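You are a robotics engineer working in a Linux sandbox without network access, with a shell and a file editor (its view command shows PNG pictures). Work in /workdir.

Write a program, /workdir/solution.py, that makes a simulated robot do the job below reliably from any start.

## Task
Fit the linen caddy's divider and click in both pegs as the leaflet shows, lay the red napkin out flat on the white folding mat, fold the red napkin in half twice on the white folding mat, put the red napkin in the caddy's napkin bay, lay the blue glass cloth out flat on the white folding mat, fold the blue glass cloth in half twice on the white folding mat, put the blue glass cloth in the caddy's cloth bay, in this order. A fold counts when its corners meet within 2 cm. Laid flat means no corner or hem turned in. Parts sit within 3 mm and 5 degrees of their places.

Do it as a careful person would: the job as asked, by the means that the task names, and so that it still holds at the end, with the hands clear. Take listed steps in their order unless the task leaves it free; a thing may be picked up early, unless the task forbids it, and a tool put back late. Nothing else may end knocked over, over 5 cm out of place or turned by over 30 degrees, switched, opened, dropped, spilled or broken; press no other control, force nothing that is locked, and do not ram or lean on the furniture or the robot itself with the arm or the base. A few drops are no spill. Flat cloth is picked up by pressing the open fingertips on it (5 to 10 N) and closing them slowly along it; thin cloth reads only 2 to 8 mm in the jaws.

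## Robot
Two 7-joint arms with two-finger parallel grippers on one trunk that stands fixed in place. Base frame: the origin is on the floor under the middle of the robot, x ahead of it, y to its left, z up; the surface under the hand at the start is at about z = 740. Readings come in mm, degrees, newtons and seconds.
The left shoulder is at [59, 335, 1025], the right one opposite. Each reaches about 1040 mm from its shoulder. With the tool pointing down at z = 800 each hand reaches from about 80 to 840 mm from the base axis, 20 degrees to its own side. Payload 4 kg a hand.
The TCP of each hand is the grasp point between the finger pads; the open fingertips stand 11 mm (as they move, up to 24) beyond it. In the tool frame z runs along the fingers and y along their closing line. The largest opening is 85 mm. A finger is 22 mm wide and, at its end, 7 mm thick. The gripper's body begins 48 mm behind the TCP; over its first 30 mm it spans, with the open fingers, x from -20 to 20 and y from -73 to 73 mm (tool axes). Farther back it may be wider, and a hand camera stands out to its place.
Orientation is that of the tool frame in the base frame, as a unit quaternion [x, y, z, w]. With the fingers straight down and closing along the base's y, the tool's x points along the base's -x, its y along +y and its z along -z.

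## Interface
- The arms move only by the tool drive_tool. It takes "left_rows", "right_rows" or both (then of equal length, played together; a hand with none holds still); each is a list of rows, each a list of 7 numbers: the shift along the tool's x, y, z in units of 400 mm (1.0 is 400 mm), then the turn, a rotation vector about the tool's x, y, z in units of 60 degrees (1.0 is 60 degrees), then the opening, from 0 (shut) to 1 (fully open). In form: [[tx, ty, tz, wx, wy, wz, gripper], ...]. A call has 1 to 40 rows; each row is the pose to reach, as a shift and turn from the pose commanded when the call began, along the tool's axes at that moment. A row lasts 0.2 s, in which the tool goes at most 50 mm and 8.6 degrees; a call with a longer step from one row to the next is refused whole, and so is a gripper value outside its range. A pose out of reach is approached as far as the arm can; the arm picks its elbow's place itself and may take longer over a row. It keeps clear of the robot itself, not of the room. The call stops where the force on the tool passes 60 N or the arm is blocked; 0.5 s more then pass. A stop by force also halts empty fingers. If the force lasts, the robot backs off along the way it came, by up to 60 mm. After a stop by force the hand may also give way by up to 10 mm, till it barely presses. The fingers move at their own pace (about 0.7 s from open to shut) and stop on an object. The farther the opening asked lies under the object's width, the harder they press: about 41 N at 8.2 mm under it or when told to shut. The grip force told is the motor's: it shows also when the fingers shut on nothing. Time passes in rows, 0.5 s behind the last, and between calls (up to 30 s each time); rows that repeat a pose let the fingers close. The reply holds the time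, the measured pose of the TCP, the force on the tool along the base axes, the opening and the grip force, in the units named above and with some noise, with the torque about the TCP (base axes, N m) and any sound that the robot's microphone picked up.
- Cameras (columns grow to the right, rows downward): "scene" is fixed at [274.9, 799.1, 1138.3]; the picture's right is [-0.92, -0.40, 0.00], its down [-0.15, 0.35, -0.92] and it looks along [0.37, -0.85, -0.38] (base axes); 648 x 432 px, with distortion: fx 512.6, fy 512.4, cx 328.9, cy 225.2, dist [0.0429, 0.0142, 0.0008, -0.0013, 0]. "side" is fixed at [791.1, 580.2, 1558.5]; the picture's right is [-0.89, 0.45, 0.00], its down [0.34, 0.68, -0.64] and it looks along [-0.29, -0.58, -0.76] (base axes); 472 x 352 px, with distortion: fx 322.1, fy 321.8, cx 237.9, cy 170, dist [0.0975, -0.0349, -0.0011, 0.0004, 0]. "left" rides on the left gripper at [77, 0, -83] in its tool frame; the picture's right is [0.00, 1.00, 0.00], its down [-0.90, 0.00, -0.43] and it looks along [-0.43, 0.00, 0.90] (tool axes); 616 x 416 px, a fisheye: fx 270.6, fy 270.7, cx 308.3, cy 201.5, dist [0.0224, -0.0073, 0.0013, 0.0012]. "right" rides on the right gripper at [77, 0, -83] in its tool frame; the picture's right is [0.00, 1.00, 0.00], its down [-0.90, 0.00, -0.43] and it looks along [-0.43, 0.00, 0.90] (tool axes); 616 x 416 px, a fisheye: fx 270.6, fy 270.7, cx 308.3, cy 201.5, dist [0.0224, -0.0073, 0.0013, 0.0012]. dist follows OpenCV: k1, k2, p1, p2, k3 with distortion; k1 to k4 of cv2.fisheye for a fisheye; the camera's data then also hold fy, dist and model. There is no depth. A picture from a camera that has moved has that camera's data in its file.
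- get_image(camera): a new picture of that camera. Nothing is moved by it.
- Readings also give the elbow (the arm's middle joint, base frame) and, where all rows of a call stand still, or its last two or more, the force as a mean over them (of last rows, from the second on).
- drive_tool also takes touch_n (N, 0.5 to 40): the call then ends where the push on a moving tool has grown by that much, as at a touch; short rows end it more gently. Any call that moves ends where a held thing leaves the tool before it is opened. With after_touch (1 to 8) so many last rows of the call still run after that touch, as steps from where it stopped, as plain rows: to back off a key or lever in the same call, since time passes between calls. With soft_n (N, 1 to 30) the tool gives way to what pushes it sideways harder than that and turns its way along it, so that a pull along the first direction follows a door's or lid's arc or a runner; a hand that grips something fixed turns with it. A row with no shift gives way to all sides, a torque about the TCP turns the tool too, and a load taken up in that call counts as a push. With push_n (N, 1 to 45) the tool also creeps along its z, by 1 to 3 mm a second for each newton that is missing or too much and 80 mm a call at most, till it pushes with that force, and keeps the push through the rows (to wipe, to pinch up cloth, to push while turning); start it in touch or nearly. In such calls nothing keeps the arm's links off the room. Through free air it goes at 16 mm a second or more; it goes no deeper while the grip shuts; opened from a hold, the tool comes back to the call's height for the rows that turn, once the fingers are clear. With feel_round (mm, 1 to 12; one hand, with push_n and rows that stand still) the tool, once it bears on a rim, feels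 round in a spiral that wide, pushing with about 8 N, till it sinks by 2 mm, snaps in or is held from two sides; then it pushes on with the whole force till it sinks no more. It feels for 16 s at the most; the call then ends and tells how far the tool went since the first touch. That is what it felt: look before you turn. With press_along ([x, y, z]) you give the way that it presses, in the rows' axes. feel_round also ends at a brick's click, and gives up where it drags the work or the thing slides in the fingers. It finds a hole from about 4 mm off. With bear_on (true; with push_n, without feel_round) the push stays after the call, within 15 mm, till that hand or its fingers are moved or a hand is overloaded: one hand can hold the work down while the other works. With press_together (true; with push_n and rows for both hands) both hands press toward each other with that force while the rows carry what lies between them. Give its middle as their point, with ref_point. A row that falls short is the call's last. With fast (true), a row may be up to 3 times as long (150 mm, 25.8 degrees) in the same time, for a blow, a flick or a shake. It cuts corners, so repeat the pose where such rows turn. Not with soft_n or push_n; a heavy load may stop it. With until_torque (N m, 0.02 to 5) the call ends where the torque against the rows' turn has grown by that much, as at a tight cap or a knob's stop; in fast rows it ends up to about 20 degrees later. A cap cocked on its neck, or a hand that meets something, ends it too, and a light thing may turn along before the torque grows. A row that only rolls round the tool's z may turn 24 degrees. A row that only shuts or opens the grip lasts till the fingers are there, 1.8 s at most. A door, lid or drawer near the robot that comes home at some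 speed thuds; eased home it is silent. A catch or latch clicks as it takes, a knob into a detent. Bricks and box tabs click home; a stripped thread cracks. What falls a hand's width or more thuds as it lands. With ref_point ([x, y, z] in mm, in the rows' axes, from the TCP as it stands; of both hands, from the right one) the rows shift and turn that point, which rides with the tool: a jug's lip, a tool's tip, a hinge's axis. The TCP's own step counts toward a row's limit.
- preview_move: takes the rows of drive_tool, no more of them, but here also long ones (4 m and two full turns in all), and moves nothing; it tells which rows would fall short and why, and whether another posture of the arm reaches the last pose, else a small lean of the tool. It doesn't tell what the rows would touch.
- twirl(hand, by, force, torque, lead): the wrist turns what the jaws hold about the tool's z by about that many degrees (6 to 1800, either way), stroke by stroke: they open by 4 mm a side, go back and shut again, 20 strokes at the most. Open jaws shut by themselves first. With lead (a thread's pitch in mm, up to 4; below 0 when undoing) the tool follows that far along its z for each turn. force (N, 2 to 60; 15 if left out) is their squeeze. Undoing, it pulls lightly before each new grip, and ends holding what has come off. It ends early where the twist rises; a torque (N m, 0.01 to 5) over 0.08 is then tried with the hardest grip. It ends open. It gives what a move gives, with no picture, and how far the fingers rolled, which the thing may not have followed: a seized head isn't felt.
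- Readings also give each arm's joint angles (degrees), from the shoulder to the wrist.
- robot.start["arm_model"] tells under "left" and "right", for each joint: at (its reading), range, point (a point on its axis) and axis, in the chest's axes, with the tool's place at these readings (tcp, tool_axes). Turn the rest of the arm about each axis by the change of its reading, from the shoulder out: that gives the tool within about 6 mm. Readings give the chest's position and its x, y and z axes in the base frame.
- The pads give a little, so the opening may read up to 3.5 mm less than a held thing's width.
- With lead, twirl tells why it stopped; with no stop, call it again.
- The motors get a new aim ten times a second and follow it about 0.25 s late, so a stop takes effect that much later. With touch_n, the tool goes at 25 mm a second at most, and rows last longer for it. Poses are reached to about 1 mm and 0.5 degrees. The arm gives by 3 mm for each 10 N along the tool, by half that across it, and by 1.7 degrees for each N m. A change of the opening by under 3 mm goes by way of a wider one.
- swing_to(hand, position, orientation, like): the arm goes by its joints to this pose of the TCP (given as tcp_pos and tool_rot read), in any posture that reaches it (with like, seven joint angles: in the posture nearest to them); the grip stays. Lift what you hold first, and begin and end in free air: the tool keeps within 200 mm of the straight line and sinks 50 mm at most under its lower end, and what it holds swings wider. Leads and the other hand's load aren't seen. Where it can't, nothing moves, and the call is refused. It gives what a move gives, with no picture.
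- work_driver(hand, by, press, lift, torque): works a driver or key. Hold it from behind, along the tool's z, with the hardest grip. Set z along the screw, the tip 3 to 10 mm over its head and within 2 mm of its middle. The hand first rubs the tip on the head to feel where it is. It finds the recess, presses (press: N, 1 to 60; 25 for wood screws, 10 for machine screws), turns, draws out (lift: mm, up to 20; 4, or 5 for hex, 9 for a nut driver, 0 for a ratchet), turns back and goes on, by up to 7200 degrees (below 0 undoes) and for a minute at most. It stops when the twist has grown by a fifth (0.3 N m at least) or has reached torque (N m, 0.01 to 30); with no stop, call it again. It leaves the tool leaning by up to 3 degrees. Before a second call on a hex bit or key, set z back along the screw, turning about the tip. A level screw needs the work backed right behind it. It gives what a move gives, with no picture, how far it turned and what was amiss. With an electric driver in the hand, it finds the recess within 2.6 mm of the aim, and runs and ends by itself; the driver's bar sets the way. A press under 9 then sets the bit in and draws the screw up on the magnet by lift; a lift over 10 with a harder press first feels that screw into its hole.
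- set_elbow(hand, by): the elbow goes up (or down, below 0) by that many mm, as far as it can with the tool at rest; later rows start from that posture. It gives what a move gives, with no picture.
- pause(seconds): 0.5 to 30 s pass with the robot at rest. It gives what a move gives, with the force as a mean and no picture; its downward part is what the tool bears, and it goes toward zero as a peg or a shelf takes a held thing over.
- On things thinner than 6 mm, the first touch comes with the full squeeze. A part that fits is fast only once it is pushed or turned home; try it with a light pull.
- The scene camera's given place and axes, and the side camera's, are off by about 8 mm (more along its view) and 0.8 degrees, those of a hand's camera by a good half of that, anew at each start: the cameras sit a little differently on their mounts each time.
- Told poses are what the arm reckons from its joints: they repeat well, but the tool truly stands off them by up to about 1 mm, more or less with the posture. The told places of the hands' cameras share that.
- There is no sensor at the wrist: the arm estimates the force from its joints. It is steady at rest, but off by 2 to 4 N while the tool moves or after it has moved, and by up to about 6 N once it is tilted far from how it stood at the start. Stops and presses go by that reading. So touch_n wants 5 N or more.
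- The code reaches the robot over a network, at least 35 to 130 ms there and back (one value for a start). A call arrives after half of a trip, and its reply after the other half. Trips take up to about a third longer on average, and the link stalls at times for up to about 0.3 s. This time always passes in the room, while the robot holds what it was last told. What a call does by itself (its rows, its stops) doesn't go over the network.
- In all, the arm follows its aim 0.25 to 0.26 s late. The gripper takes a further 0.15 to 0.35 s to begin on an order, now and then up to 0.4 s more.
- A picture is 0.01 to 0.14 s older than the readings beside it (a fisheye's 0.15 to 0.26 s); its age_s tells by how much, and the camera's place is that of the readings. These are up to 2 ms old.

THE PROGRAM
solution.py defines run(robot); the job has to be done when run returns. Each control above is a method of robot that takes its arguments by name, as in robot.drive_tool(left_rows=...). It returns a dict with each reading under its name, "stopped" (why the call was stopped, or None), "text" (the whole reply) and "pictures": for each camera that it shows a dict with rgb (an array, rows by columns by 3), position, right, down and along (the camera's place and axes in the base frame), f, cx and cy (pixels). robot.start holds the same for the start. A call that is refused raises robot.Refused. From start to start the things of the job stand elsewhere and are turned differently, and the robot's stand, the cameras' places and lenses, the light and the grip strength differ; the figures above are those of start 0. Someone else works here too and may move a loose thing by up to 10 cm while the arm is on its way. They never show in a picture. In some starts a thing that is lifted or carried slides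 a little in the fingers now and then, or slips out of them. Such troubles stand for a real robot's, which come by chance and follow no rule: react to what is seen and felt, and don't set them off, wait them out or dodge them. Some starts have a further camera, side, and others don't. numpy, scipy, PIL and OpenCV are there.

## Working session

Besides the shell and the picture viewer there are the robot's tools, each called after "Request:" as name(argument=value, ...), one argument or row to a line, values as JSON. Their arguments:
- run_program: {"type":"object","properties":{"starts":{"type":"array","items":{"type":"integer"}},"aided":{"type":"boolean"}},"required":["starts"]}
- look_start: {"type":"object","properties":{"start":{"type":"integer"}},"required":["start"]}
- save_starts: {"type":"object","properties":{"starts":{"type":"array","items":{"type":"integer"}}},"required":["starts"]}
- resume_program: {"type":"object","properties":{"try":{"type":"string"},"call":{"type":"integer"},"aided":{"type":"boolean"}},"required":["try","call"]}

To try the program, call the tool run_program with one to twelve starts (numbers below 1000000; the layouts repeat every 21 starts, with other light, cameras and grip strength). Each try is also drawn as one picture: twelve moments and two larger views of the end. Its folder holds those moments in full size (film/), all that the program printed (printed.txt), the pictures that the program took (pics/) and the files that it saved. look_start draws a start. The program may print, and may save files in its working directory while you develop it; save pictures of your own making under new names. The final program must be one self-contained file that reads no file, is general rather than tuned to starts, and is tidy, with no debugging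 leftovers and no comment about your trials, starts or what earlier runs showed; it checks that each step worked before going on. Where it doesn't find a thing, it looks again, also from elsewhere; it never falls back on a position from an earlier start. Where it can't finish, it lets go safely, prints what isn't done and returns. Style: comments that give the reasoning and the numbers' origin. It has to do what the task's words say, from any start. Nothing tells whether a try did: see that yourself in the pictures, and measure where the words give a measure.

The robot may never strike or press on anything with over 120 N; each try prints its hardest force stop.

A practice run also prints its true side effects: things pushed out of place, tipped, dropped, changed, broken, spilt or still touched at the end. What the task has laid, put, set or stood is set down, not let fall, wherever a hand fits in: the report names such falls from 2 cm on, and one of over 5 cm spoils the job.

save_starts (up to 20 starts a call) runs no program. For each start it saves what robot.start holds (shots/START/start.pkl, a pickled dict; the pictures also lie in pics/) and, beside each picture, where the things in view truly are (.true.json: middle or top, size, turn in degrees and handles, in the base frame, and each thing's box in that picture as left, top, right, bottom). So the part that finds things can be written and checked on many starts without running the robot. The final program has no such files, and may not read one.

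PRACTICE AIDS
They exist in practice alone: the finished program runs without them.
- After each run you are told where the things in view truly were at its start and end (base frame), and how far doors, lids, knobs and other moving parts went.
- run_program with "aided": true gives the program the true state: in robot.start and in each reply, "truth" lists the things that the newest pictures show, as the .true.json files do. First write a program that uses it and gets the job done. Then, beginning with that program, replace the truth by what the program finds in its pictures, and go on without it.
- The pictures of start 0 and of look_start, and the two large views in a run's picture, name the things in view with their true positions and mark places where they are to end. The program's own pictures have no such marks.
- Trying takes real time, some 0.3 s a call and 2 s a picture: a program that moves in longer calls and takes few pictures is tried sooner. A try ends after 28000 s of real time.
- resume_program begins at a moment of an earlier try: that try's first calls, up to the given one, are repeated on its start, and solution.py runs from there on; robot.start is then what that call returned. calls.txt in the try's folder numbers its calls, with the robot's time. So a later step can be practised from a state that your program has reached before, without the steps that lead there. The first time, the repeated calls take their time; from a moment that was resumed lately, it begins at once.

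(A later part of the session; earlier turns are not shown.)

```bash
cd /workdir; cat src/75_hands.py src/78_touch.py; cat src/20_motion.py
```

```text
# ---------------------------------------------------------------- handling cloth

# A point of a hand's course. `tips` are places for the fingertips' lowest point, all with the same
# tool axes. The fingers close along `way`. `pitch` puts the wrist ahead along the way and `roll` to
# the left of it; each degree that reach takes from the pitch costs `firm`.
Station = collections.namedtuple('Station', 'tips way pitch firm opening roll care', defaults=(0, 0, 0))
# A pinch: the outer finger lands `outside` an edge and the inner one `width` mm farther `inward`.
# Of that width the outer finger covers `sweep`. It is lower by `drop`, which lets it scrape the mat.
# A leaning fingertip scrapes with one corner only, so each square degree of lean costs `care`.
Grip = collections.namedtuple('Grip', 'edge inward width outside sweep drop care')

LAYER = 1.2  # the thickness of cloth under a fingertip
WIPE = 38.0
LEANS = np.arange(-44, 45, 4.0)


def edge_grip(bench, edge, inward, width, outside=6, drop=2.2):
    """A pinch on the cloth's edge. The wider it is, the better it holds and the more it kinks the cloth.

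    The inner finger holds the cloth still and the outer one sweeps, but only as far as the mat's
    edge if it lands beside the mat: it would catch on that step."""
    steps = np.arange(0, width + 1, 2.0)
    ends = edge + (steps[:, None, None] - outside) * inward + np.outer(np.arange(-11, 12, 2), np.cross(UP, inward))
    inside = (MAT_HALF - np.abs((ends - bench.mat) @ bench.mat_axes)[..., :2]).min(2).max(1)
    catches = inside[0] < 2 and inside.max() > -2
    return Grip(edge, inward, width, outside, steps[np.argmax(inside > -4)] if catches else width, drop,
                np.interp(width, (44, 52), (0.15, 0.03)))


def anchor(grip):
    """Where the fingers meet."""
    return grip.edge + (grip.sweep - grip.outside) * grip.inward


def pinch_station(bench, grip):
    outer, inner = (grip.edge + (along - grip.outside) * grip.inward for along in (0, grip.width))
    drop = grip.drop + bench.floor(inner) - bench.floor(outer)
    return Station([at((outer + inner) / 2, bench.floor(outer))], grip.inward, -np.degrees(drop / grip.width), 4, grip.width, 0, grip.care)


def release_station(tips, way, pitch=15, wipe=WIPE):
    """Pinched cloth stands upright in the jaws; pitched ahead, it falls forward when they open."""
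    return Station([tips, tips + wipe * way], way, pitch, 0.6, 16)


def hand_options(bench, hand, course, facing, liked):
    """For each lean about the closing line that the hand may grip with: its cost and the poses along a course.

    `liked` is the lean of a grip that is already made."""
    arm, every = bench.bot.arm[hand], np.arange(len(LEANS))
    gripping = LEANS if liked is None else np.full(len(LEANS), liked)
    total, chosen, wound = (0.4 * np.abs(gripping) + course[0].care * gripping ** 2) * (liked is None), [], None
    for tips, way, pitch, firm, opening, roll, _ in course:
        # Only in free air may the hand roll otherwise than wished.
        changes, rolls = grid(np.arange(-60, 61, 5) if firm < 1 else [0],
                              roll + np.arange(-45, 46, 15) if firm < 0.3 else [roll]).T
        axes = turn(np.cross(UP, way), pitch + changes) @ tool(bearing(way) + 90 * facing, LEANS[:, None] - facing * rolls)
        offsets = -TIP * axes[..., 2] + (np.abs(axes[..., 2, :2]) @ [11, opening / 2 + 4])[..., None] * UP
        cost = firm * np.abs(changes) + 0.12 * np.abs(rolls - roll)
        for point in tips:
            cost = cost + np.interp(arm.slack(point + offsets, axes), (-300, 6, 60), (900, 1, 0))
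            obstacles = bench.obstacles_near(point) if point[2] < CADDY_FLOOR + 70 else []
            if obstacles:
                cost = cost + np.interp(clearance(point + offsets, axes, opening, obstacles), (-40, 3, 8), (1500, 40, 0))
        # A change of lean twists the cloth in the jaws, and the last joint can't pass from one of its ends to the other.
        twist = np.abs(LEANS - gripping[:, None])[..., None]
        cost = cost + (1e3 * twist if firm >= 1 else firm * (0.2 * twist + 0.012 * twist ** 2))
        last_joint = arm.wrist(tips[0] + offsets, axes)[3]
        cost = cost + np.interp(np.abs(last_joint), (110, 135, 160), (0, 2, 15))
        if wound is not None:
            cost = cost + np.maximum(np.abs(last_joint - wound[:, None, None]) - 100, 0)
        if not chosen and liked is not None:
            cost = cost + 1e3 * (every[:, None] != every)[..., None]
        best = np.unravel_index(cost.reshape(len(LEANS), -1).argmin(1), last_joint.shape)
        total, wound = total + cost[(every, *best)], last_joint[best]
        chosen.append([(tips[0] + offset, rot, None) for offset, rot in zip(offsets[best], axes[best])])
    return list(zip(total, zip(*chosen)))


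def plan(bench, courses, facings=None, leans=None, room=28):
    """The cheapest poses along one or two hands' courses that keep the arms apart, and their cost.

    Two courses end together. A facing is 1 for the camera left of the way and -1 for right."""
    options = [sorted((option for facing in ((1, -1) if facings is None else facings[hand])
                       for option in hand_options(bench, hand, course, facing, leans[hand] if leans else None)),
                      key=lambda option: option[0])[:20] for hand, course in courses.items()]
    opening = min(max(course[0].opening for course in courses.values()), 36)
    for choice in sorted(itertools.product(*options), key=lambda choice: sum(cost for cost, _ in choice)):
        poses = {hand: list(option[1]) for hand, option in zip(courses, choice)}
        if len(poses) == 1 or all(bench.bot.gap(*pair, opening) > room for pair in zip(poses['left'][::-1], poses['right'][::-1])):
            return sum(cost for cost, _ in choice), poses
    return np.inf, None


def lean_of(axes):
    return np.degrees(np.arcsin(axes[2, 0]))


def facing_of(axes, way):
    return 1 if np.cross(way, axes[:, 0])[2] > 0 else -1


def facing_away(grips):
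    """Facings that keep two hands' cameras on their outer sides."""
    middle = np.mean([anchor(grip) for grip in grips.values()], 0)
    return {h: (1 if np.cross(grip.inward, anchor(grip) - middle)[2] > 0 else -1,) for h, grip in grips.items()}


def hover(bench, grips, poses):
    """Go above the first poses of the courses, and tell whether the robot finds all of them in reach."""
    bot = bench.bot
    for hand in set(HANDS) - set(grips):
        bench.alone(HANDS[hand == 'left'])
    # Hands that work side by side turn into their poses farther apart.
    middle = np.mean([poses[h][0][0] for h in grips], 0)
    aside = {h: unit(poses[h][0][0] - middle) * max(110 - length(poses[h][0][0] - middle), 0) for h in grips}
    above = {h: poses[h][0][0] + aside[h] + 70 * UP for h in grips}
    try:
        bot.travel({h: (above[h], bot.arm[h].eased([above[h]], poses[h][0][1]), grip.width) for h, grip in grips.items()})
        bot.go({h: [(poses[h][0][0] + 48 * UP, poses[h][0][1], None)] for h in grips}, step=30, rest=1)
    except Unreached:
        return False
    bot.raise_elbows(grips)
    joints(bench, 'hover')  #DEV
    return bot.reaches(poses)


def first_in_reach(bench, options, dearest=150):
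    """Hover for the cheapest of (cost, grips, poses, ...) that the robot can carry out, and return it."""
    for option in sorted(options, key=lambda option: option[0])[:4]:
        if option[0] < dearest and hover(bench, *option[1:3]):
            return option
    raise Setback('the arms would not reach')


def pinch(bench, grips, poses, press=12):
    """Press the open fingertips down and close them slowly, then lift a little to see that they hold.

    Returns by how much each hand's grip lies farther from the edge than was planned."""
    bot, deeper = bench.bot, {}
    for attempt in range(3):
        # A miss has pushed the edge in, under the inner finger. So the next try is wider on that side, and more level.
        widths = {h: grip.width + 9 * attempt for h, grip in grips.items()}
        sweeps = {h: (2 * grip.sweep / grip.width - 1) * grip.inward for h, grip in grips.items()}
        starts = {h: (poses[h][0][0] + 3.6 * attempt * sweeps[h] - (TIP - finger_reach(widths[h])) * UP,
                      turn(np.cross(UP, grip.inward), 0.3 * attempt * np.degrees(grip.drop / grip.width)) @ poses[h][0][1], widths[h])
                  for h, grip in grips.items()}
        room = min(clearance(*starts[h], bench.obstacles_near(anchor(grip))) for h, grip in grips.items())
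        if attempt and room < 2:
            break
        deeper.update({h: 8 * attempt * grip.sweep / grip.width for h, grip in grips.items()})
        if bot.go({h: [(place + rise * UP, axes, width) for rise in (22, 22, 22, 4)[0 if attempt else 2:]]
                   for h, (place, axes, width) in starts.items()}, step=30, rest=1, **{'touch_n': 12} if room < 12 else {})['stopped']:
            if any(bot.place(h)[2] > starts[h][0][2] + 12 for h in grips):
                raise Setback('a hand has met something on its way down')
        first = dict(widths)  #DEV
        for _ in range(3):
            # The push takes a second to build up. A row that only shuts would last till the fingers are there, hence
            # the 0.3 mm to and fro.
            widths = {h: bot.opening(h) for h in grips}
            shares = np.r_[0, 0, 0, 0, np.linspace(0, 1, 3 + int(max(widths.values()) / 5)), 1]
            if not bot.drive({h: [(bot.place(h) + 0.42 * widths[h] * share * sweeps[h] + 0.3 * (k % 2) * grip.inward,
                                   bot.axes(h), widths[h] * (1 - share)) for k, share in enumerate(shares)]
                              for h, grip in grips.items()}, push_n=press)['stopped']:
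                break
        # The first 4 mm only take the push off, which lets the jaws finish closing.
        bot.drive({h: [(bot.place(h) + rise * UP, bot.axes(h), 0) for rise in (4, 4.3, 4)] for h in grips})
        if any(bot.opening(h) > 16 for h in grips):
            bot.go({h: [(None, None, widths[h]), (bot.place(h) + 60 * UP, None, None)] for h in grips})
            raise Setback('the fingers caught on something hard')
        bot.drive({h: [(bot.place(h) + rise * UP + rise / 2 * sweeps[h], bot.axes(h), 0) for rise in (8, 15, 15)] for h in grips})
        print('  pinched', [(h[0], 'W%d' % first[h], 'lean%d' % lean_of(bot.axes(h)), bot.opening(h)) for h in grips], in_jaws(bench, grips))  #DEV
        grips = {h: grip for h, grip in grips.items() if not bot.holding(h, 1.15)}
        if not grips:
            return deeper
    raise Setback('the fingers missed the cloth')


def room_ahead(bench, place, axes, opening, way, wanted):
    """How much of a wanted way a hand can go before it comes within 3 mm of the caddy or the holder."""
    steps = np.arange(0, wanted + 1, 2.0)
    blocked = clearance(place + steps[:, None] * way, axes, opening, bench.obstacles()) < 3
    return steps[max(blocked.argmax() - 1, 0)] if blocked.any() else wanted


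def release(bench, ways, wipe=WIPE):
    """Open while moving on, so that the rear finger stays behind the cloth and then strokes it down."""
    bot = bench.bot
    starts = {h: bot.place(h) for h in ways}
    room = {h: room_ahead(bench, starts[h], bot.axes(h), 16, way, wipe) for h, way in ways.items()}
    bot.drive({h: [(starts[h] + min(ahead, room[h]) * way, bot.axes(h), 16) for ahead in (0, 1, 3, 5, 6, 6)] for h, way in ways.items()})
    bot.go({h: [(starts[h] + room[h] * way + rise * UP, None, None) for rise in (0, 30)] for h, way in ways.items()}, step=12)


def smoothing_station(bench, pin, outward, layers):
    """The sweeping finger is pitched up enough to pass over the layers without dragging them."""
    return Station([at(pin + along * outward, bench.floor(pin) + 0.3 + LAYER * layers) for along in (4, 35)],
                   outward, P.get('sweep_pitch', -0.8 - 0.4 * layers), 4, 70, 0, 0.03)


def smooth(bench, pins, layers=1):
    """Hold the cloth down with one finger and sweep the other one outward over it, by opening the jaws.

    That turns down what stands up, opens what is turned in on top and draws out ridges, all without
    shifting the cloth. `pins` lists (where the holding finger goes, the way outward); two hands
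    work at a time where they can."""
    bot, pins = bench.bot, list(pins)

    def pose(hand, opening, rise):
        station, axes = stations[hand], poses[hand][0][1]
        across = axes[:, 1] * np.sign(axes[:, 1] @ station.way)
        return (station.tips[0] + (opening / 2 - 4) * across - finger_reach(opening) * axes[:, 2]
                + (11 * abs(axes[2, 0]) + rise) * UP, axes)

    while pins:
        options = []
        for shares in [{h: 0} for h in HANDS] + [dict(zip(HANDS, pair)) for k in range(1, len(pins)) for pair in ((0, k), (k, 0))]:
            if len(shares) == 1 or (pins[shares['left']][0] - pins[shares['right']][0])[1] > 120:
                stations = {h: smoothing_station(bench, *pins[k], layers) for h, k in shares.items()}
                cost, poses = plan(bench, {h: [station] for h, station in stations.items()})
                options.append((cost - 12 * len(shares), shares, stations, poses))
        cost, shares, stations, poses = min(options, key=lambda option: option[0])
        pins = [pin for k, pin in enumerate(pins) if k not in shares.values()]
        if cost > 60:
            print('  smooth skipped', round(cost))  #DEV
            continue
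        bot.travel({h: (*pose(h, 8, 30), 8) if h in shares else bot.parked(h) for h in HANDS}, level=830)
        bot.go({h: [(*pose(h, 8, 4), 8)] for h in shares}, step=25, rest=1)
        # The fingers begin a row later than the arm, so they are told a row earlier.
        openings = np.r_[8, 8, 8, np.linspace(8, 70, 13), 70, 70]
        bot.drive({h: [(*pose(h, before, 4 - 0.3 * (k % 2)), opening) for k, (before, opening) in enumerate(zip(openings, openings[1:]))]
                   for h in shares}, push_n=P['ironF'])
        print('  smoothed', round(cost), [(h[0], 'lean%d' % lean_of(bot.axes(h)), 'z%.1f' % (bot.place(h) - pose(h, 70, 0)[0])[2], bot.opening(h), bot.force(h).round().tolist()) for h in shares], bot.state['stopped'] or '')  #DEV
        bot.go({h: [(bot.place(h) + 30 * UP, None, None)] for h in shares}, step=25)


def drag(bench, hand):
    """Let the cloth hang from one hand and lay it out toward the right, so that a corner trails on the mat."""
    bot = bench.bot
    start, end = bench.on_mat(10, 135), bench.on_mat(P['drag_x'], -215)
    way = unit(end - start)
    # The longest hang is the diagonal, 420 mm.
    course = [Station([start + (end - start) * share + rise * UP], way, 10, 0.1)
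              for share, rise in ((0, 420), (0.05, 330), (0.45, 150), (0.86, 45))]
    poses = plan(bench, {hand: course + [release_station(end + 6 * UP, way, 25)]}, leans={hand: 0})[1][hand]
    bot.travel({hand: poses[0]}, rest=2, level=1020)
    bot.raise_elbows([hand])
< truncated lines 250-505 >
...roll)), 3 * (120 - twist)])

    def balls(self, place, axes, opening):
        """The arm at a pose as balls (x, y, z, radius): fingers, knuckles, camera, hand and links."""
        hand = np.array([(0, side * (opening / 2 + y), z, radius) for side in (1, -1) for y, z, radius in ((2, 10, 14), (14, -35, 22))]
                        + [(*CAMERA, 25)] + [(0, 0, -z, 45) for z in range(100, 311, 70)], float)
        hand[:, :3] = hand[:, :3] @ axes.T + place
        elbow = self.elbow(hand[-1, :3])
        links = np.r_[np.linspace(hand[-1, :3], elbow, 6), np.linspace(elbow, self.shoulder, 7)]
        return np.r_[hand, np.insert(links, 3, 48, axis=1)]

    def outward(self, place):
        return unit(at(np.asarray(place) - self.shoulder, 0))

    def unwound(self, yaw, place):
        """A yaw as the last joint has to reach it: its dead zone is with the camera toward the shoulder."""
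        way = bearing(self.outward(place))
        return way + wrap(yaw - way)

    def eased(self, points, axes, ahead=0.0):
        """These axes, leaned as little as it takes to bring the spot `ahead` of the TCP to all of the points."""
        leans = np.arange(-48, 49, 4.0)
        turned = turn(np.cross(self.outward(points[-1]), UP), leans) @ axes
        slack = np.min([self.slack(point - ahead * turned[..., 2], turned) for point in points], 0)
        return turned[np.argmax(np.minimum(slack, 5) - 0.2 * np.abs(leans))]

    def easy(self, point, yaw, ahead=0.0, liked=0.0):
        """The pose nearest to upright that brings the spot `ahead` of the TCP to a point with room to spare."""
        def pose(lean):
            axes = leaning(yaw, lean * self.outward(point))
            return point - ahead * axes[:, 2], axes
        return pose(max(np.arange(-45, 66, 3.0), key=lambda a: min(self.slack(*pose(a)), 25) - 0.1 * abs(a - liked)))


class Robot:
    """The robot's controls in terms of poses in the base frame; openings are in mm."""

    FULL = 85.0

    def __init__(self, robot):
        self.api = robot
        self.state = dict(robot.start)
        chest = np.array(self.state['chest position'], float)
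        self.arm = {h: ArmModel(self.state['arm_model'][h], chest, self.state['chest axes']) for h in HANDS}
        self.asked = {h: min(self.FULL, self.opening(h)) for h in HANDS}
        self.empty = {h: 0.0 for h in HANDS}  # what the jaws read when shut on nothing
        self.snaps = 0  # how many the microphone has picked up

    def place(self, hand):
        return np.array(self.state[hand + '_tcp_pos'], float)

    def axes(self, hand):
        return Rotation.from_quat(self.state[hand + '_tool_rot']).as_matrix()

    def opening(self, hand):
        return float(self.state[hand + '_opening'])

    def force(self, hand):
        return np.array(self.state[hand + '_contact_force'], float)

    def tips(self, hand):
        return self.place(hand) + TIP * self.axes(hand)[:, 2]

    def holding(self, hand, least=0.45):
        """Cloth that is about to slide out adds 0.7 mm to what empty jaws read, a whole layer 1.5 mm."""
        return self.asked[hand] == 0 and self.opening(hand) > self.empty[hand] + least

    def gap(self, left, right, opening=36):
        """The room between the two arms at these poses."""
        a, b = self.arm['left'].balls(*left[:2], opening), self.arm['right'].balls(*right[:2], opening)
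        return (length(a[:, None, :3] - b[:, :3]) - a[:, 3:] - b[:, 3]).min()

    def note(self, reply):
        self.state.update(reply)
        self.snaps += 'snap' in str(reply.get('heard'))
        return reply

    def pause(self, seconds):
        return self.note(self.api.pause(seconds=seconds))

    def raise_elbows(self, hands):
        """Turns of the tool swing the elbow out, and then the wrist runs into its limits. True if one had to rise."""
        sunk = {h: self.arm[h].elbow(self.place(h) - self.arm[h].hand * self.axes(h)[:, 2])[2] - self.state[h + '_elbow'][2] for h in hands}
        for hand in hands:
            if sunk[hand] > 20:
                t0 = self.state['time_s']  #DEV
                self.note(self.api.set_elbow(hand=hand, by=float(sunk[hand])))
                print('   elbow', hand, round(sunk[hand]), 'dt %.1f' % (self.state['time_s'] - t0), np.round(self.state[hand + '_joint angles']).astype(int).tolist())  #DEV
        return max(sunk.values()) > 20

    def picture(self, camera):
        return self.note(self.api.get_image(camera=camera))['pictures'][camera]

    def rows(self, paths):
        """drive_tool's rows for lists of (place, axes, opening), for one hand or both together."""
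        rows = {}
        for hand, path in paths.items():
            place, axes = self.place(hand), self.axes(hand)
            rows[hand + '_rows'] = [[*(axes.T @ (p - place) / 400).tolist(),
                                     *(np.degrees(Rotation.from_matrix(axes.T @ r).as_rotvec()) / 60).tolist(),
                                     float(np.clip((width or 0) / self.FULL, 0, 1))] for p, r, width in path]
        return rows

    def reaches(self, paths):
        """Whether the robot itself finds that these poses can be passed in turn."""
        reply = self.api.preview_move(**self.rows(paths))
        if 'every row is in reach' not in reply['text']: print('  PREVIEW', reply['text'][:260].replace('\n', ' | '))  #DEV
        return 'every row is in reach' in reply['text']

    def drive(self, paths, **options):
        try:
            reply = self.note(self.api.drive_tool(**self.rows(paths), **options))
        except self.api.Refused as refusal:
            raise Setback('a move was refused (%s)' % refusal) from None
        self.asked.update({hand: path[-1][2] for hand, path in paths.items()})
        reply['short'] = any('out of reach' in key for key in reply)
        if reply['short']: print('SHORT', [(k, v) for k, v in reply.items() if 'out of reach' in k], {h[0]: np.round(reply[h + '_joint angles']).astype(int).tolist() for h in paths})  #DEV
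        return reply

    @staticmethod
    def between(start, goal, count, arm=None):
        """Rows from one pose to the next. The yaw goes the short way, or as the last joint of `arm` allows."""
        (yaw0, lean0), (yaw1, lean1) = yaw_and_lean(start[1]), yaw_and_lean(goal[1])
        if arm is None or abs(wrap(yaw1 - yaw0)) < 30:
            yaw1 = yaw0 + wrap(yaw1 - yaw0)
        else:
            yaw0, yaw1 = arm.unwound(yaw0, start[0]), arm.unwound(yaw1, goal[0])
        return [(start[0] + (goal[0] - start[0]) * s, leaning(yaw0 + (yaw1 - yaw0) * s, lean0 + (lean1 - lean0) * s),
                 goal[2]) for s in np.arange(1, count + 1) / count]

    @staticmethod
    def longest_row(start, rows, step):
        """The longest of these rows as a share of what a row may be (8.6 degrees, less a margin)."""
        return max(max(np.linalg.norm(b[0] - a[0]) / step, np.degrees(Rotation.from_matrix(a[1].T @ b[1]).magnitude()) / 8.2)
                   for a, b in zip([start] + rows, rows))

    def go(self, ways, step=45.0, rest=0, **options):
        """Move through waypoints (place, axes, opening) on straight lines; None keeps a value.

        Two hands pass their waypoints together. `rest` rows stand still at the end."""
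        now = {h: self.pose(h) for h in ways}
        legs = []
        for leg in zip(*ways.values()):
            now = {h: tuple(old if new is None else new for old, new in zip(now[h], point))
                   for h, point in zip(ways, leg)}
            legs.append(now)
        raised = False
        while True:
            now = first = {h: self.pose(h) for h in ways}
            rows = []
            for index, goals in enumerate(legs):
                count = 1
                while True:
                    part = {h: self.between(now[h], goals[h], count) for h in ways}
                    excess = max(self.longest_row(now[h], part[h], step) for h in ways)
                    if excess <= 1:
                        break
                    count = int(np.ceil(count * excess))
                rows += [(index, {h: part[h][k] for h in ways}) for k in range(count)]
                now = goals
            rows += rows[-1:] * rest
            # A call has 40 rows at most, and a turn vector is unique only below 180 degrees.
            count = next((k for k, (_, row) in enumerate(rows[:40]) if any(
                Rotation.from_matrix(first[h][1].T @ row[h][1]).magnitude() > np.radians(170) for h in ways)), 40)
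            held = [h for h in HANDS if self.holding(h)]
            reply = self.drive({h: [row[h] for _, row in rows[:count]] for h in ways}, **options)
            if 'left the tool' in (reply['stopped'] or ''):
                # Cloth that only brushed the fingers ends a call too, so it is the jaws that tell.
                self.drive({h: [self.pose(h)] * 3 for h in held or ways})
                if any(self.asked[h] == 0 and not self.holding(h) for h in held):
                    raise Setback('it slid from the fingers')
                print('  (left the tool, going on)')  #DEV
            elif reply['stopped'] and 'touch_n' not in options:
                raise Setback(reply['stopped'])
            elif reply['short'] and any(length(self.place(h) - legs[-1][h][0]) > 6 for h in ways):
                if raised or not self.raise_elbows(ways):
                    raise Unreached('a pose is out of reach')
                raised = True
            elif count >= len(rows) or reply['stopped'] or reply['short']:
                return reply
            reached = min(range(len(rows[:count])), key=lambda k: sum(
                length(rows[k][1][h][0] - self.place(h)) + 100 * np.linalg.norm(rows[k][1][h][1] - self.axes(h)) for h in ways))
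            legs = legs[rows[min(reached + 1, len(rows) - 1)][0]:]

    def move(self, hand, place=None, axes=None, opening=None, **options):
        place = None if place is None else np.asarray(place, float)
        return self.go({hand: [(place, axes, opening)]}, **options)

    def pose(self, hand):
        return self.place(hand), self.axes(hand), self.asked[hand]

    def route(self, hand, goal, level):
        """Waypoints up to a level, across and down to a goal, leaned as little as the arm's reach demands."""
        arm, start = self.arm[hand], self.pose(hand)
        goal = tuple(old if new is None else new for old, new in zip(start, goal))
        first, last = ((at(place, max(place[2], level)), axes, opening) for place, axes, opening in (start, goal))
        return [(place, arm.eased([place], axes), opening)
                for place, axes, opening in [first] + self.between(first, last, 5, arm)] + [goal]

    def travel(self, goals, rest=0, level=880.0):
        """Take hands to poses (place, axes, opening) over the top of everything on the table."""
        routes = {h: self.route(h, goal, level) for h, goal in goals.items()}
        orders = [[tuple(routes)]] + [[HANDS[:1], HANDS[1:]], [HANDS[1:], HANDS[:1]]] * (len(routes) == 2)

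        def room(order):
            now, least = {h: self.pose(h) for h in HANDS}, 35
            for hands, k in itertools.product(order, range(7)):
                now.update({h: routes[h][k] for h in hands})
                least = min(least, self.gap(now['left'], now['right']))
            return least

        try:
            if any(self.wound(h) for h in routes):
                raise Unreached('an arm is wound up')
            for hands in max(orders, key=room):
                self.go({h: routes[h] for h in hands}, rest=rest)
            return
        except Setback as trouble:
            print('travel:', trouble)  #DEV
            if not isinstance(trouble, Unreached):
                raise
        # The straight way leads past a joint's end or the other arm, so each arm goes by its joints.
        for hand, route in routes.items():
            if self.place(hand)[2] < level:
                self.drive({hand: [(self.place(hand) + rise * UP, *self.pose(hand)[1:]) for rise in (40, 80, 120)]})
        above = {h: (at(route[-2][0], max(route[-2][0][2], level + 60)), route[-2][1]) for h, route in routes.items()}
        if not self.swing_all(above):
            self.swing_all({h: self.parked(h)[:2] for h in HANDS if not self.holding(h) and self.place(h)[2] > level - 10})
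            if not self.swing_all(above):
                raise Unreached('the arms find no way')
        self.go({h: route[-1:] for h, route in routes.items()}, rest=rest)

    def swing_all(self, poses):
        """An arm that finds the other one in its way tries again after that has gone."""
        waiting = list(poses)
        for hand in waiting + waiting[:-1]:
            if hand in waiting and self.swing(hand, *poses[hand]):
                waiting.remove(hand)
        return not waiting

    def wound(self, hand):
        """Whether the shoulder or the wrist has flipped over, which leaves their joints little room."""
        return np.abs(self.state[hand + '_joint angles'])[[0, 2, 4]].max() > 125

    def parked(self, hand):
        """A pose out to the hand's own side, clear of everything that the other arm does."""
        side = 1 if hand == 'left' else -1
        return np.array([470.0, side * 530, 960]), tool(side * 20, 10), None

    def viewing(self, hand, target, height, yaws=None, back=0.0):
        """A pose whose camera looks at a target from `height`, from as little behind it as the arm allows."""
        arm = self.arm[hand]
        way = bearing(arm.outward(target))
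        options = []
        for yaw in way + np.arange(-90, 91, 30) if yaws is None else yaws:
            for behind in back + np.arange(0, 1.1 * height, 20):
                # At a lean of 17 degrees, straight down lies in the middle of the picture's free part.
                axes = tool(yaw, 17 + np.degrees(np.arctan2(behind, height)))
                place = target + height * UP - behind * heading(yaw) - axes @ CAMERA
                options.append((min(arm.slack(place, axes), 20) - 0.05 * behind - 0.02 * abs(wrap(yaw - way)), place, axes))
        return (*max(options, key=lambda option: option[0])[1:], None if self.holding(hand) else self.FULL)

    def push(self, hand, force, **options):
        """Push straight down from where the hand is."""
        return self.drive({hand: [self.pose(hand)] * 3}, push_n=force,
                          press_along=(self.axes(hand).T @ -UP).tolist(), **options)

    def swing(self, hand, place, axes):
        """Go by the joints into the elbow-up posture; False if the robot finds no way."""
        try:
            self.note(self.api.swing_to(hand=hand, position=[float(v) for v in place],
                                        orientation=Rotation.from_matrix(axes).as_quat().tolist(),
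                                        like=self.arm[hand].posture(np.asarray(place, float), axes).tolist()))
        except self.api.Refused as e:
            print('swing refused', e)  #DEV
            return False
        return True
```

```bash
cd /workdir; sed -n 245,280p src/75_hands.py; cat src/78_touch.py; cat src/80_cloth.py
```

```text
    course = [Station([start + (end - start) * share + rise * UP], way, 10, 0.1)
              for share, rise in ((0, 420), (0.05, 330), (0.45, 150), (0.86, 45))]
    poses = plan(bench, {hand: course + [release_station(end + 6 * UP, way, 25)]}, leans={hand: 0})[1][hand]
    bot.travel({hand: poses[0]}, rest=2, level=1020)
    bot.raise_elbows([hand])
    bot.go({hand: poses[1:]}, step=35)
    head = bot.tips(hand)
    release(bench, {hand: way})
    return head, way


def put_down(bench):
    """After a setback: lay down whatever cloth is still held, and lift the hands clear."""
    bot = bench.bot
    high = [h for h in HANDS if bot.holding(h) and bot.tips(h)[2] > CADDY_RIM + 30]
    try:
        if len(high) == 2:
            # The plain way for two hands: ahead and down as far as they get, without turning.
            shift = bench.on_mat(110, -20, MAT_TOP + 25) - (bot.tips('left') + bot.tips('right')) / 2
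            bot.drive({h: bot.between(bot.pose(h), (bot.place(h) + shift, bot.axes(h), 0), 16) for h in HANDS})
            high = [h for h in HANDS if bot.tips(h)[2] > CADDY_RIM + 30][-1:]
        free = [h for h in HANDS if h not in high]
        bot.go({h: [(None, None, max(bot.asked[h], 25))] for h in free}, rest=3)
        bot.travel({h: bot.parked(h) for h in free})
        for hand in high:
            drag(bench, hand)
    except Setback as trouble:
        print('  put_down:', trouble)  #DEV
        for hand in HANDS:
            if bot.holding(hand):
                place, axes, _ = bot.pose(hand)
                level = CADDY_RIM + 60 if clearance(at(place, MAT_TOP + 45), axes, 30, bench.obstacles()) < 5 else MAT_TOP + 45
                bot.drive({hand: bot.between(bot.pose(hand), (at(place, level), axes, 0), 14)})
            bot.drive({hand: [(bot.place(hand) + rise * UP, bot.axes(hand), 40) for rise in (0, 0, 0, 30, 60)]})


# ---------------------------------------------------------------- fingertip work

FINGER_PUSH = 7.5  # enough to stand clear of the force reading's 4 N error
FACE = grid(np.arange(-11, 12, 2), np.arange(-7, 8, 2), TIP)  # the end of the shut fingers, in the tool frame


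def share_out(bench, regions, way):
    """Who works on each region (a list of points) with shut fingertips, and with which tool axes.

    Returns turns, each {hand: (index of the region, axes)}. Two hands work at once where they can."""
    def best(shares):
        cost, poses = min((plan(bench, {h: [Station(regions[k], closing, 0, 0.6, 2, 0, 0.02)] for h, k in shares.items()}, room=50)
                           for closing in (way, np.cross(UP, way))), key=lambda option: option[0])
        return cost, poses and {h: (k, poses[h][0][1]) for h, k in shares.items()}

    singles = [min((best({h: k}) for h in HANDS), key=lambda option: option[0]) for k in range(len(regions))]
    print('   share', [round(c) for c, _ in singles])  #DEV
    if max(cost for cost, _ in singles) > 150:
        raise Unreached('no fingertip gets there')
    options = [(sum(cost for cost, _ in singles) + 25, [turn for _, turn in singles])]
    if len(regions) == 2 and length(np.array(regions[0])[:, None] - regions[1]).min() > 170:
        for order in itertools.permutations(range(2)):
            if (regions[order[0]][0] - regions[order[1]][0])[1] > -60:
                cost, together = best(dict(zip(HANDS, order)))
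                options.append((cost, [together]))
    return min(options, key=lambda option: option[0])[1]


def touching(point, axes):
    """The TCP's place at which the shut fingertips stand on a point. Leaning, they touch with one edge."""
    face = FACE @ axes.T
    return point - at(face[face[:, 2] < face[:, 2].min() + LAYER / 2].mean(0), face[:, 2].min())


def approach(bench, poses):
    """Bring shut fingertips 28 mm over where they will touch, above any standing tip. A hand without work is parked."""
    bot = bench.bot
    above = {h: (place + 28 * UP, axes, 0) for h, (place, axes) in poses.items()}
    if all(length(bot.place(h) - above[h][0]) < 110 and np.abs(bot.axes(h) - above[h][1]).max() < 0.1 for h in above):
        bot.go({h: [(at(bot.place(h), above[h][0][2]), None, 0), above[h]] for h in above}, step=32)
    else:
        bot.travel({h: above.get(h) or bot.parked(h) for h in HANDS}, level=860, rest=1)


def lift_off(bench, hands):
    """The first millimetres go slowly: they take off the push, and with it the arm's sideways strain."""
    bot = bench.bot
    bot.drive({h: [(bot.place(h) + rise * UP, bot.axes(h), 0) for rise in (2, 4, 12, 28)] for h in hands})


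def nudge(bench, shifts, way, force):
    """Press a fingertip on the cloth at each point and slide it by its shift.

    The pads grip cloth better than the mat does, and the mat better than cloth, so only the top layer follows."""
    bot = bench.bot
    for turn in share_out(bench, [[point, point + shift] for point, shift in shifts], way):
        poses = {h: (touching(shifts[k][0], axes), axes) for h, (k, axes) in turn.items()}
        approach(bench, poses)
        count = min(2 + int(max(length(shifts[k][1]) for k, _ in turn.values()) / 4), 30)
        before = own_or_none(bench)  #DEV
        bot.drive({h: [(poses[h][0] + rise * UP + share * shifts[k][1], axes, 0)
                       for rise, share in [(16, 0)] + [(7, share) for share in np.r_[[0] * 4, np.linspace(0, 1, count), 1]]]
                   for h, (k, axes) in turn.items()}, push_n=force)
        print('   nudge end', [(h[0], 'z%.1f' % (bot.place(h) - poses[h][0])[2], bot.force(h).round().tolist()) for h in turn])  #DEV
        lift_off(bench, turn)
        moved(bench, before, [shifts[k][1] for k, _ in turn.values()])  #DEV


def stroke_plan(bench, root, tip):
    """The cheapest way for one hand to hold cloth down near `root` and the other to stroke on toward `tip`.

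    Returns its cost, the holding and the stroking hand, their poses, and the stroke's shift."""
    way, options = unit(tip - root), [(np.inf,)]

    def station(tips, lean, veer):
        return Station(tips, turn(UP, -veer) @ way, lean * np.cos(np.radians(veer)), 0.6, 2, lean * np.sin(np.radians(veer)), 0.005)

    # The holding hand leans away, so that the stroking one can be upright. Beside a wall it has to stand farther in.
    for inset, (holder, mover), (back, ahead) in itertools.product((28, 48, 64), itertools.permutations(HANDS), ((-35, 0), (-20, 20))):
        pin, start, end = root + inset * way, root + (inset + 67) * way, tip
        for veers in itertools.product((0, 90), repeat=2) if way[1] * SIDE[mover] > 0 and min(options)[0] > inset - 20 else ():
            cost, poses = plan(bench, {holder: [station([pin], back, veers[0])],
                                       mover: [station([start, (start + end) / 2, end], ahead, veers[1])]}, room=20)
            if poses:
                poses = {h: (touching(point, poses[h][0][1]), poses[h][0][1]) for h, point in ((holder, pin), (mover, start))}
                options.append((cost + 0.6 * ahead + 0.05 * veers[1] + inset - 28, len(options), holder, mover, poses, end - start))
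    cost, *best = min(options)
    print('   stroke options', [round(min(o[0], 999)) for o in options[1:]], best[1:2])  #DEV
    return (cost, *best[1:])


def stroke(bench, root, tip):
    """Stroking away from where all layers are held down draws each of them taut."""
    cost, *best = stroke_plan(bench, root, tip)
    if cost > 150:
        raise Unreached('no fingertip gets there')
    holder, mover, poses, shift = best
    bot, way, count = bench.bot, unit(shift), int(length(shift) / 14) + 1
    apart = {mover: way, holder: -way}
    # The hands turn into their poses, and out of them, 120 mm farther apart.
    above = {h: poses[h][0] + 80 * UP + 60 * apart[h] for h in poses}
    bot.travel({h: (above[h], bot.arm[h].eased([above[h]], poses[h][1]), 0) for h in poses}, level=860)
    bot.go({h: [(place + rise * UP, axes, 0) for rise in (55, 28)] for h, (place, axes) in poses.items()}, step=30, rest=1)
    bot.drive({h: [(place + rise * UP, axes, 0) for rise in (16, 5, 5, 5, 5)] for h, (place, axes) in poses.items()}, push_n=8)
    for _ in range(count):
        bot.drive({h: [(bot.place(h) + share * (h == mover) * shift / count, bot.axes(h), 0) for share in (0.5, 1)]
                   for h in poses}, push_n=8)
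        print(' %.0f/%.0f' % (-bot.force(mover) @ way, bot.force(mover)[2]), end='')  #DEV
        # Sliding takes up to 11 N. More means that a pleat has wrapped round the fingertip and would cling to it.
        if -bot.force(mover) @ way > 13:
            bot.drive({mover: [(bot.place(mover) - back * way + back / 4 * UP, bot.axes(mover), 0) for back in (6, 14)]})
            break
    print('   stroke end', [(h[0], 'z%.1f' % (bot.place(h) - poses[h][0])[2], bot.force(h).round().tolist(), 'tilt%.0f' % angle(bot.axes(h)[:, 2], -UP)) for h in poses], bot.state['stopped'] or '')  #DEV
    # The cloth is held until the stroking fingers have opened and left it.
    for hand in (mover, holder):
        bot.drive({hand: [(bot.place(hand) + rise * UP + off * apart[hand], bot.axes(hand), 8)
                          for rise, off in ((2, 0), (4, 0), (10, 0), (20, 0), (40, 0), (65, 5), (75, 35), (80, 60))]})


# ---------------------------------------------------------------- laying flat

PATIENCE = 3000  # seconds after which no cloth is taken up anew


def lifting_course(bench, grips, hand):
    """From two pinches straight up, then round and over until the cloth hangs across the mat."""
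    tips = {h: anchor(grip) - 4 * grip.inward for h, grip in grips.items()}
    line, middle, grip = tips['left'] - tips['right'], (tips['left'] + tips['right']) / 2, grips[hand]
    swing, square = wrap(bearing(bench.mat_axes[:, 1]) - bearing(line)), unit(np.cross(line, UP))
    # The closing line turns the short way until it is square to the line between the hands.
    ahead, first = 1 if square @ grip.inward > 0 else -1, pinch_station(bench, grip)
    # The hands come up 30 mm closer than they gripped, so that the cloth between them starts slack.
    line = line - 30 * unit(line) * (length(line) > 160)
    return [first._replace(way=ahead * first.way, pitch=ahead * first.pitch),
            Station([at(tips[hand], MAT_TOP + 90)], ahead * grip.inward, 0, 0.19)] + [
        Station([at(middle + moved * (bench.mat - middle) + SIDE[hand] * turn(UP, swung * swing) @ line / 2, MAT_TOP + rise)],
                turn(UP, swung * swing) @ square, 0, 0.1, 0, 28 * SIDE[hand])
        for moved, swung, rise in ((0.3, 0, 200), (0.7, 0.2, 290), (1, 0.6, 320), (1, 1, 320))]


def laying_course(bench, hand, span, hang, ahead, aside, beyond, splay=45):
    """Lay the hanging cloth down away from the robot, dragging it, until the hands are `ahead` of the mat's middle.

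    With `beyond` its hem is first let down past the table's edge, 197 mm before the mat's middle.
    Drawn up over that edge and over the mat's, the trailing tips can't get under the cloth."""
    x, side = bench.mat_axes[:, 0], SIDE[hand]
    if beyond:
        path = (-185, hang + 32), (-222, hang + 15), (-222, hang - 50), (-150, hang - 70), (ahead - 160, 140), (ahead - 85, 60)
    else:
        path = (ahead - hang - 40, hang + 30), (ahead - hang - 22, hang - 5), (ahead - hang + 45, hang - 50), (ahead - 110, 100)
    y = aside + side * span / 2
    # A corner is let go along its diagonal and well pitched, else its tip keeps standing up.
    return [Station([bench.on_mat(along, y, MAT_TOP + rise)], x, 12, 0.1, 0, 28 * side) for along, rise in path] + [
        Station([bench.on_mat(ahead - 45, y, MAT_TOP + 30)], turn(UP, 0.67 * splay * side) @ x, 20, 0.2),
        release_station(bench.on_mat(ahead, y, MAT_TOP + 4), turn(UP, splay * side) @ x, 20, wipe=10)]


def turns_over(grips):
    """Whether the side that is now on top will lie underneath."""
    line = grips['left'].edge - grips['right'].edge
    return sum(np.cross(grip.inward, line)[2] for grip in grips.values()) > 0


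def pair_plans(bench, grips):
    """The ways to share two grips between the hands, as (cost, grips, poses)."""
    for one, other in (grips, grips[::-1]):
        line, taken = one.edge - other.edge, {'left': one, 'right': other}
        # The arms don't cross: the left hand is the left one, or at the cloth's left side the far one.
        if unit(line) @ bench.mat_axes[:, 1] > (-0.4 if unit(line) @ bench.mat_axes[:, 0] > 0 else 0.35):
            cost, poses = plan(bench, {h: lifting_course(bench, taken, h) + laying_course(
                bench, h, min(length(line) + 10, 285), 280, 135, 0, False) for h in HANDS})
            yield cost, taken, poses


def stretch(bench, longest):
    """Move the hands apart until the cloth between them is taut, and return their span.

    Past the `longest` span they hold no hem, and they go back to one that is easy to lay down."""
    bot, across, zero = bench.bot, bench.mat_axes[:, 1], None
    while True:
        span = length(bot.tips('left') - bot.tips('right')) + 10
        bot.go({h: [(bot.place(h) + SIDE[h] * 5 * across, None, None)] for h in HANDS})
        pull = (bot.force('right') - bot.force('left')) @ across / 2
        # The force reading shifts by a few newtons whenever the arms start to move, so the first step sets its zero.
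        zero = pull if zero is None else zero
        print(' %.0f:%.1f(%.1f %.1f)' % (span, pull - zero, bot.opening('left'), bot.opening('right')), end='')  #DEV
        if span > longest or not all(bot.holding(h) for h in HANDS):
            print(in_jaws(bench, HANDS)); snap(bench, 'stretch', ('scene',))  #DEV
            bot.go({h: [(bot.place(h) - SIDE[h] * max(span / 2 - 95, 0) * across, None, None)] for h in HANDS})
            if span > longest:
                return 190
            raise Setback('the cloth slid from the fingers')
        if pull - zero > 3:
            return span - 1.2 * (pull - zero) - 2


def spread(bench, grips, poses, size, odds):
    """Lift the cloth by two pinches, pull it taut between them and lay it out on the mat."""
    bot, x = bench.bot, bench.mat_axes[:, 0]
    pinch(bench, grips, poses)
    # A clean tip reads 2.4 mm at the most and takes 6 mm from the span; a kinked one takes more.
    held = sum(np.interp(bot.opening(h), (2.2, 3), (6, 16)) for h in HANDS)
    odds = {h: odds[h] if bot.opening(h) < 4.5 else min(odds[h], 0.5) for h in HANDS}
    bot.go({h: poses[h][1:6] for h in HANDS}, step=45, rest=1)
    bot.raise_elbows(HANDS)
    span = stretch(bench, size.max() + 50)
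    cloth_probe(bench, 'hanging span %.0f' % span)  #DEV
    misses = np.abs(span + held - size)
    # The cloth is laid toward the mat's right edge, which leaves the fingers room beside the caddy.
    if misses.min() < 28:
        hang = size[1 - misses.argmin()] - held / 2
        ahead, aside = (hang - held / 2) / 2, (span + held) / 2 - 160
    else:
        # The hem below the likelier corner comes to lie near the mat's middle.
        hang, ahead, aside = size.max(), 130, min((odds['right'] - odds['left']) * span / 3, 115 - span / 2)
    for beyond, splay in itertools.product((True, False)[int(misses.min() >= 28):], (45, 0)):
        courses = {h: laying_course(bench, h, span, hang, ahead, aside, beyond, splay) for h in HANDS}
        cost, poses = plan(bench, courses, {h: (facing_of(bot.axes(h), x),) for h in HANDS}, {h: 0 for h in HANDS})
        print('  lay: held %.0f' % held, misses, 'beyond', beyond, 'cost %.0f' % cost, 'flip', turns_over(grips))  #DEV
        if cost < 300 and bot.reaches(poses):
            break
    else:
        raise Setback('the arms would not reach')
    bot.go({h: poses[h][:1 + beyond] for h in HANDS}, step=35, rest=3)
    bot.go({h: poses[h][1 + beyond:] for h in HANDS}, step=30)
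    heads = [(bot.tips(h), 0.95 if misses.min() < 12 else odds[h]) for h in HANDS]
    cloth_probe(bench, 'down ' + in_jaws(bench, HANDS))  #DEV
    release(bench, {h: course[-1].way for h, course in courses.items()}, wipe=10)
    return heads, x


def corner_odds(outline, trail):
    """The outline's vertices with the chance that each is a corner of the cloth.

    A crease meets a hem at 90 degrees or more, so a sharper vertex is a corner unless a pinch made
    it. What trails last behind the hands hung lowest, and that is always a corner."""
    vertices, odds = outline.vertices(), []
    for vertex in vertices:
        chance = np.interp(vertex.angle, (95, 115, 150), (0.8, 0.3, 0.05))
        if trail is not None:
            heads, way = trail
            if vertex.point @ way < (outline.rim @ way).min() + 12:
                chance = max(chance, np.interp(vertex.angle, (110, 150), (0.95, 0.5)))
            for head, was in heads:
                if length((vertex.point - head)[:2]) < 45:
                    chance = was * np.interp(vertex.angle, (115, 150), (1, 0.5))
        odds.append(chance)
    return vertices, odds


def promising_pairs(outline, size, trail):
    """Pairs of vertices for the two hands, as (promise, vertices, their odds of being corners)."""
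    pairs = []
    for (a, p), (b, q) in itertools.combinations(zip(*corner_odds(outline, trail)), 2):
        apart = length(a.point - b.point)
        if apart < 105:
            continue
        match = np.interp(min(np.abs(apart + 4 - size)), (14, 35), (1, 0))
        straight = min(outline.waviness(a.index, b.index), outline.waviness(b.index, a.index)) < 16
        # Two neighbouring corners end the search. A corner and a point of its hem bring a neighbour to light.
        neighbours = 0 if apart > size.max() + 20 else 0.35 + 0.4 * match + 0.25 * match * straight
        ending = max(p * q, 0.5 * match * max(p, q)) * neighbours
        opening = max(p, q) * (0.2 + 0.2 * straight + 0.1 * min(apart / 200, 1)) * (apart < size.max() + 20)
        # Taking the same two points again would change little.
        again = trail is not None and all(any(length((v.point - head)[:2]) < 50 for head, _ in trail[0]) for v in (a, b))
        pairs.append(((ending + (1 - ending) * opening) * (0.25 if again else 1), (a, b), (p, q)))
    return pairs


def vertex_grip(bench, vertex, chance, veer):
    """A fold springs out of the narrow pinch that suits a corner."""
    width = np.interp(chance, (0.5, 0.8, 0.9), (52, 42, P['tipW']))
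    return edge_grip(bench, vertex.point, turn(UP, veer) @ vertex.inward, width, 9, width * np.radians(3))


def drag_by_an_edge(bench, outline, trail, missed):
    """Drag the cloth over the mat by its likeliest corner."""
    options = []
    # Where no finger gets round an edge, as in a bay, both come down on the cloth.
    for vertex, chance in [*zip(*corner_odds(outline, trail)), (Vertex(0, outline.middle - 15 * bench.caddy.x, bench.caddy.x, 180), -1)]:
        for hand, veer in itertools.product(HANDS, (0, -30, 30)):
            grip = vertex_grip(bench, vertex, chance, veer)
            cost, poses = plan(bench, {hand: [pinch_station(bench, grip)]})
            cost += 0.1 * abs(veer) + 25 * (hand == 'left') + 40 * (1 - chance)
            options.append((cost + 30 * sum(length(vertex.point - point) < 25 for point in missed), {hand: grip}, poses, chance))
    _, grips, poses, chance = first_in_reach(bench, options)
    mark(bench, 'drag', list(grips.values()), [chance])  #DEV
    missed += [grip.edge for grip in grips.values()]
    pinch(bench, grips, poses)
    head, way = drag(bench, *grips)
    return [(head, max(chance, 0))], way


def sides(outline, corners):
    """Like promising_pairs(), for a cloth that lies nearly flat."""
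    vertices = []
    for corner in corners:
        inward = unit(corners.mean(0) - corner)
        near = outline.rim[length(np.cross(outline.rim - corner, inward)) < 11]
        vertices.append(Vertex(0, corner + ((near - corner) @ inward).min() * inward, inward, 90))
    # A flat tip is thin and slides out of the narrowest pinch, so it is rated a little below certain.
    return [(0.9, (vertices[k - 1], vertices[k]), (0.85, 0.85)) for k in range(4)]


def spread_once(bench, outline, size, pairs, trail, missed):
    """The most promising move that the arms can make. Returns where the hands let go, and their way.

    `missed` lists the points that were gripped since the cloth last changed its shape."""
    best = -np.inf, None
    pairs = [(promise * 0.5 ** sum(length(v.point - point) < 25 for v in pair for point in missed), pair, odds)
             for promise, pair, odds in pairs if length((outline.middle - bench.mat)[:2]) < 200]
    for promise, pair, odds in sorted(pairs, key=lambda pair: -pair[0])[:6]:
        for veers in [(0, 0)] + list(itertools.product((25, -25), repeat=2)):
            if promise - 0.1 * any(veers) <= max(best[0], 0.12):
                break
            grips = [vertex_grip(bench, *choice) for choice in zip(pair, odds, veers)]
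            for cost, taken, poses in pair_plans(bench, grips):
                # A pinch turns a tip under. Only if the cloth is turned over does it come to the top, to be smoothed out.
                merit = promise * (1 if turns_over(taken) else 1 - 0.4 * promise ** 2) - 0.1 * any(veers) - max(cost - 45, 0) / 200
                if cost < 130 and merit > best[0]:
                    best = merit, (taken, poses, size, dict(zip(HANDS, odds if taken['left'] is grips[0] else odds[::-1])))
                    best_cost = cost  #DEV
    if best[1] is None:
        return drag_by_an_edge(bench, outline, trail, missed)
    mark(bench, 'pair %.2f cost %.0f' % (best[0], best_cost), list(best[1][0].values()), list(best[1][3].values()))  #DEV
    missed += [grip.edge for grip in best[1][0].values()]
    # How the cloth is laid down is settled once it hangs.
    if not hover(bench, best[1][0], {h: poses[:6] for h, poses in best[1][1].items()}):
        raise Setback('the arms would not reach')
    return spread(bench, *best[1])


def flatness(outline, size):
    """None unless the cloth lies open; else its corners, how far short of each it ends, and whether its hems lie well."""
    if outline.area < 0.85 * size.prod():
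        return None
    corners, gaps = outline.corners()
    ends = [outline.nearest(corner) for corner in corners]
    waves = max(outline.waviness(ends[k - 1], ends[k]) for k in range(4))
    sides = length(corners - np.roll(corners, 1, 0))
    short = min((np.tile(wanted, 2) - sides for wanted in (size, size[::-1])), key=lambda short: np.abs(short).sum()).max()
    print('  flat? gaps', gaps, 'waves %.0f short %.0f area %.2f' % (waves, short, outline.area / size.prod()))  #DEV
    if gaps.max() > 45 or waves > 35 or short > 45:
        return None
    # A hem that is turned in takes 20 mm or more from the outline, and a blunt corner some of that too.
    return corners, gaps, max(waves - 4, short) < 16 + max(gaps.max() - 10, 0) and outline.area > 0.955 * size.prod()


def square_up(bench, colour, corners):
    """The two nudges that do most to draw a flat cloth into a rectangle on the mat; none if it is one."""
    local = ((corners - bench.mat) @ bench.mat_axes)[:, :2]
    quarters = np.sign(local - local.mean(0))
    half = min((TAUT_SIDES[colour][::order] / 2 for order in (1, -1)), key=lambda half: np.abs(local - local.mean(0) - quarters * half).sum())
    # Around the cloth, 17 mm of mat are wanted for the outer finger of a pinch.
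    play = np.maximum(MAT_HALF - half - 17, 0) + 2
    shifts = np.c_[np.clip(local.mean(0), -play, play) + quarters * half - local, np.zeros(4)] @ bench.mat_axes.T
    print('  square_up', shifts[:, :2].round().astype(int).tolist())  #DEV
    if length(shifts).max() < 9:
        return []
    # Limp cloth follows a pull, whereas a push only wrinkles it.
    outward = unit(corners - corners.mean(0))
    need = 0.5 * length(shifts) + (shifts * outward).sum(1)
    return [(at(corners[k] - 45 * outward[k], MAT_TOP), shifts[k]) for k in np.argsort(-need)[:2]]


def lay_flat(bench, colour, around):
    """Returns the flat cloth's outline."""
    size, trail, missed, smoothed, squared, last, bluntest = CLOTH_SIDES[colour], None, [], 0, 0, None, 11
    for _ in range(40):
        outline = see_cloth(bench, colour, around)
        if last is not None and np.percentile(length(outline.rim[::5, None] - last.rim).min(1), 90) > 22:
            missed = []
        around, last = outline.middle, outline
        corners, gaps, even = flatness(outline, size) or (None, None, False)
        defects(bench, corners, gaps)  #DEV
        if corners is None and bench.bot.state['time_s'] > PATIENCE:
            break
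        try:
            if corners is not None:
                # A tip that is turned in falls 12 mm or more short of its corner, one that stands up about 9.
                blunt = gaps > (-1, bluntest - 3, bluntest)[min(smoothed, 2)]
                pulls = square_up(bench, colour, corners)
                # Beside the caddy, a finger needs room to get round the corner.
                local = ((corners - bench.mat) @ bench.mat_axes)[:, :2]
                on_mat = np.all(np.abs(local) < MAT_HALF + 3) and local[:, 1].max() < MAT_HALF[1] - 8
                if smoothed and even and gaps.max() < 11:
                    # Sliding it into place rounds a corner off without turning it in.
                    bluntest = max(bluntest, 14)
                if blunt.any() and smoothed < 3 and (on_mat or squared >= 3):
                    outward = unit(corners - corners.mean(0))
                    smooth(bench, [(corners[k] - max(62, 2 * gaps[k] + 10) * outward[k], outward[k]) for k in np.flatnonzero(blunt)])
                    smoothed += 1
                    continue
                # A cloth that covers too little has a hem or a pleat turned in, which no nudge draws out.
                curable = (smoothed < 3 or not blunt.any()) and outline.area > 0.93 * size.prod()
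                if pulls and (squared < 3 and curable or squared < 5 and not on_mat):
                    nudge(bench, pulls, bench.mat_axes[:, 0], 8.5)
                    squared += 1
                    continue
                if even and on_mat and gaps.max() < bluntest:
                    return outline
                bluntest += 2
            if bench.bot.state['time_s'] > PATIENCE + 60: break  #DEV
            pairs = promising_pairs(outline, size, trail) if corners is None else sides(outline, corners)
            trail = spread_once(bench, outline, size, pairs, trail, missed)
            around, smoothed, squared = bench.mat, 0, 0
        except Setback as trouble:
            print('Laying out the %s cloth: %s.' % (colour, trouble))
            if any(bench.bot.tips(h)[2] > CADDY_RIM + 30 and bench.bot.asked[h] == 0 for h in HANDS):
                trail, around = None, bench.mat
            smoothed, squared = smoothed + 1, squared + 1
            put_down(bench)
    raise Setback("the %s cloth won't lie flat" % colour)
```

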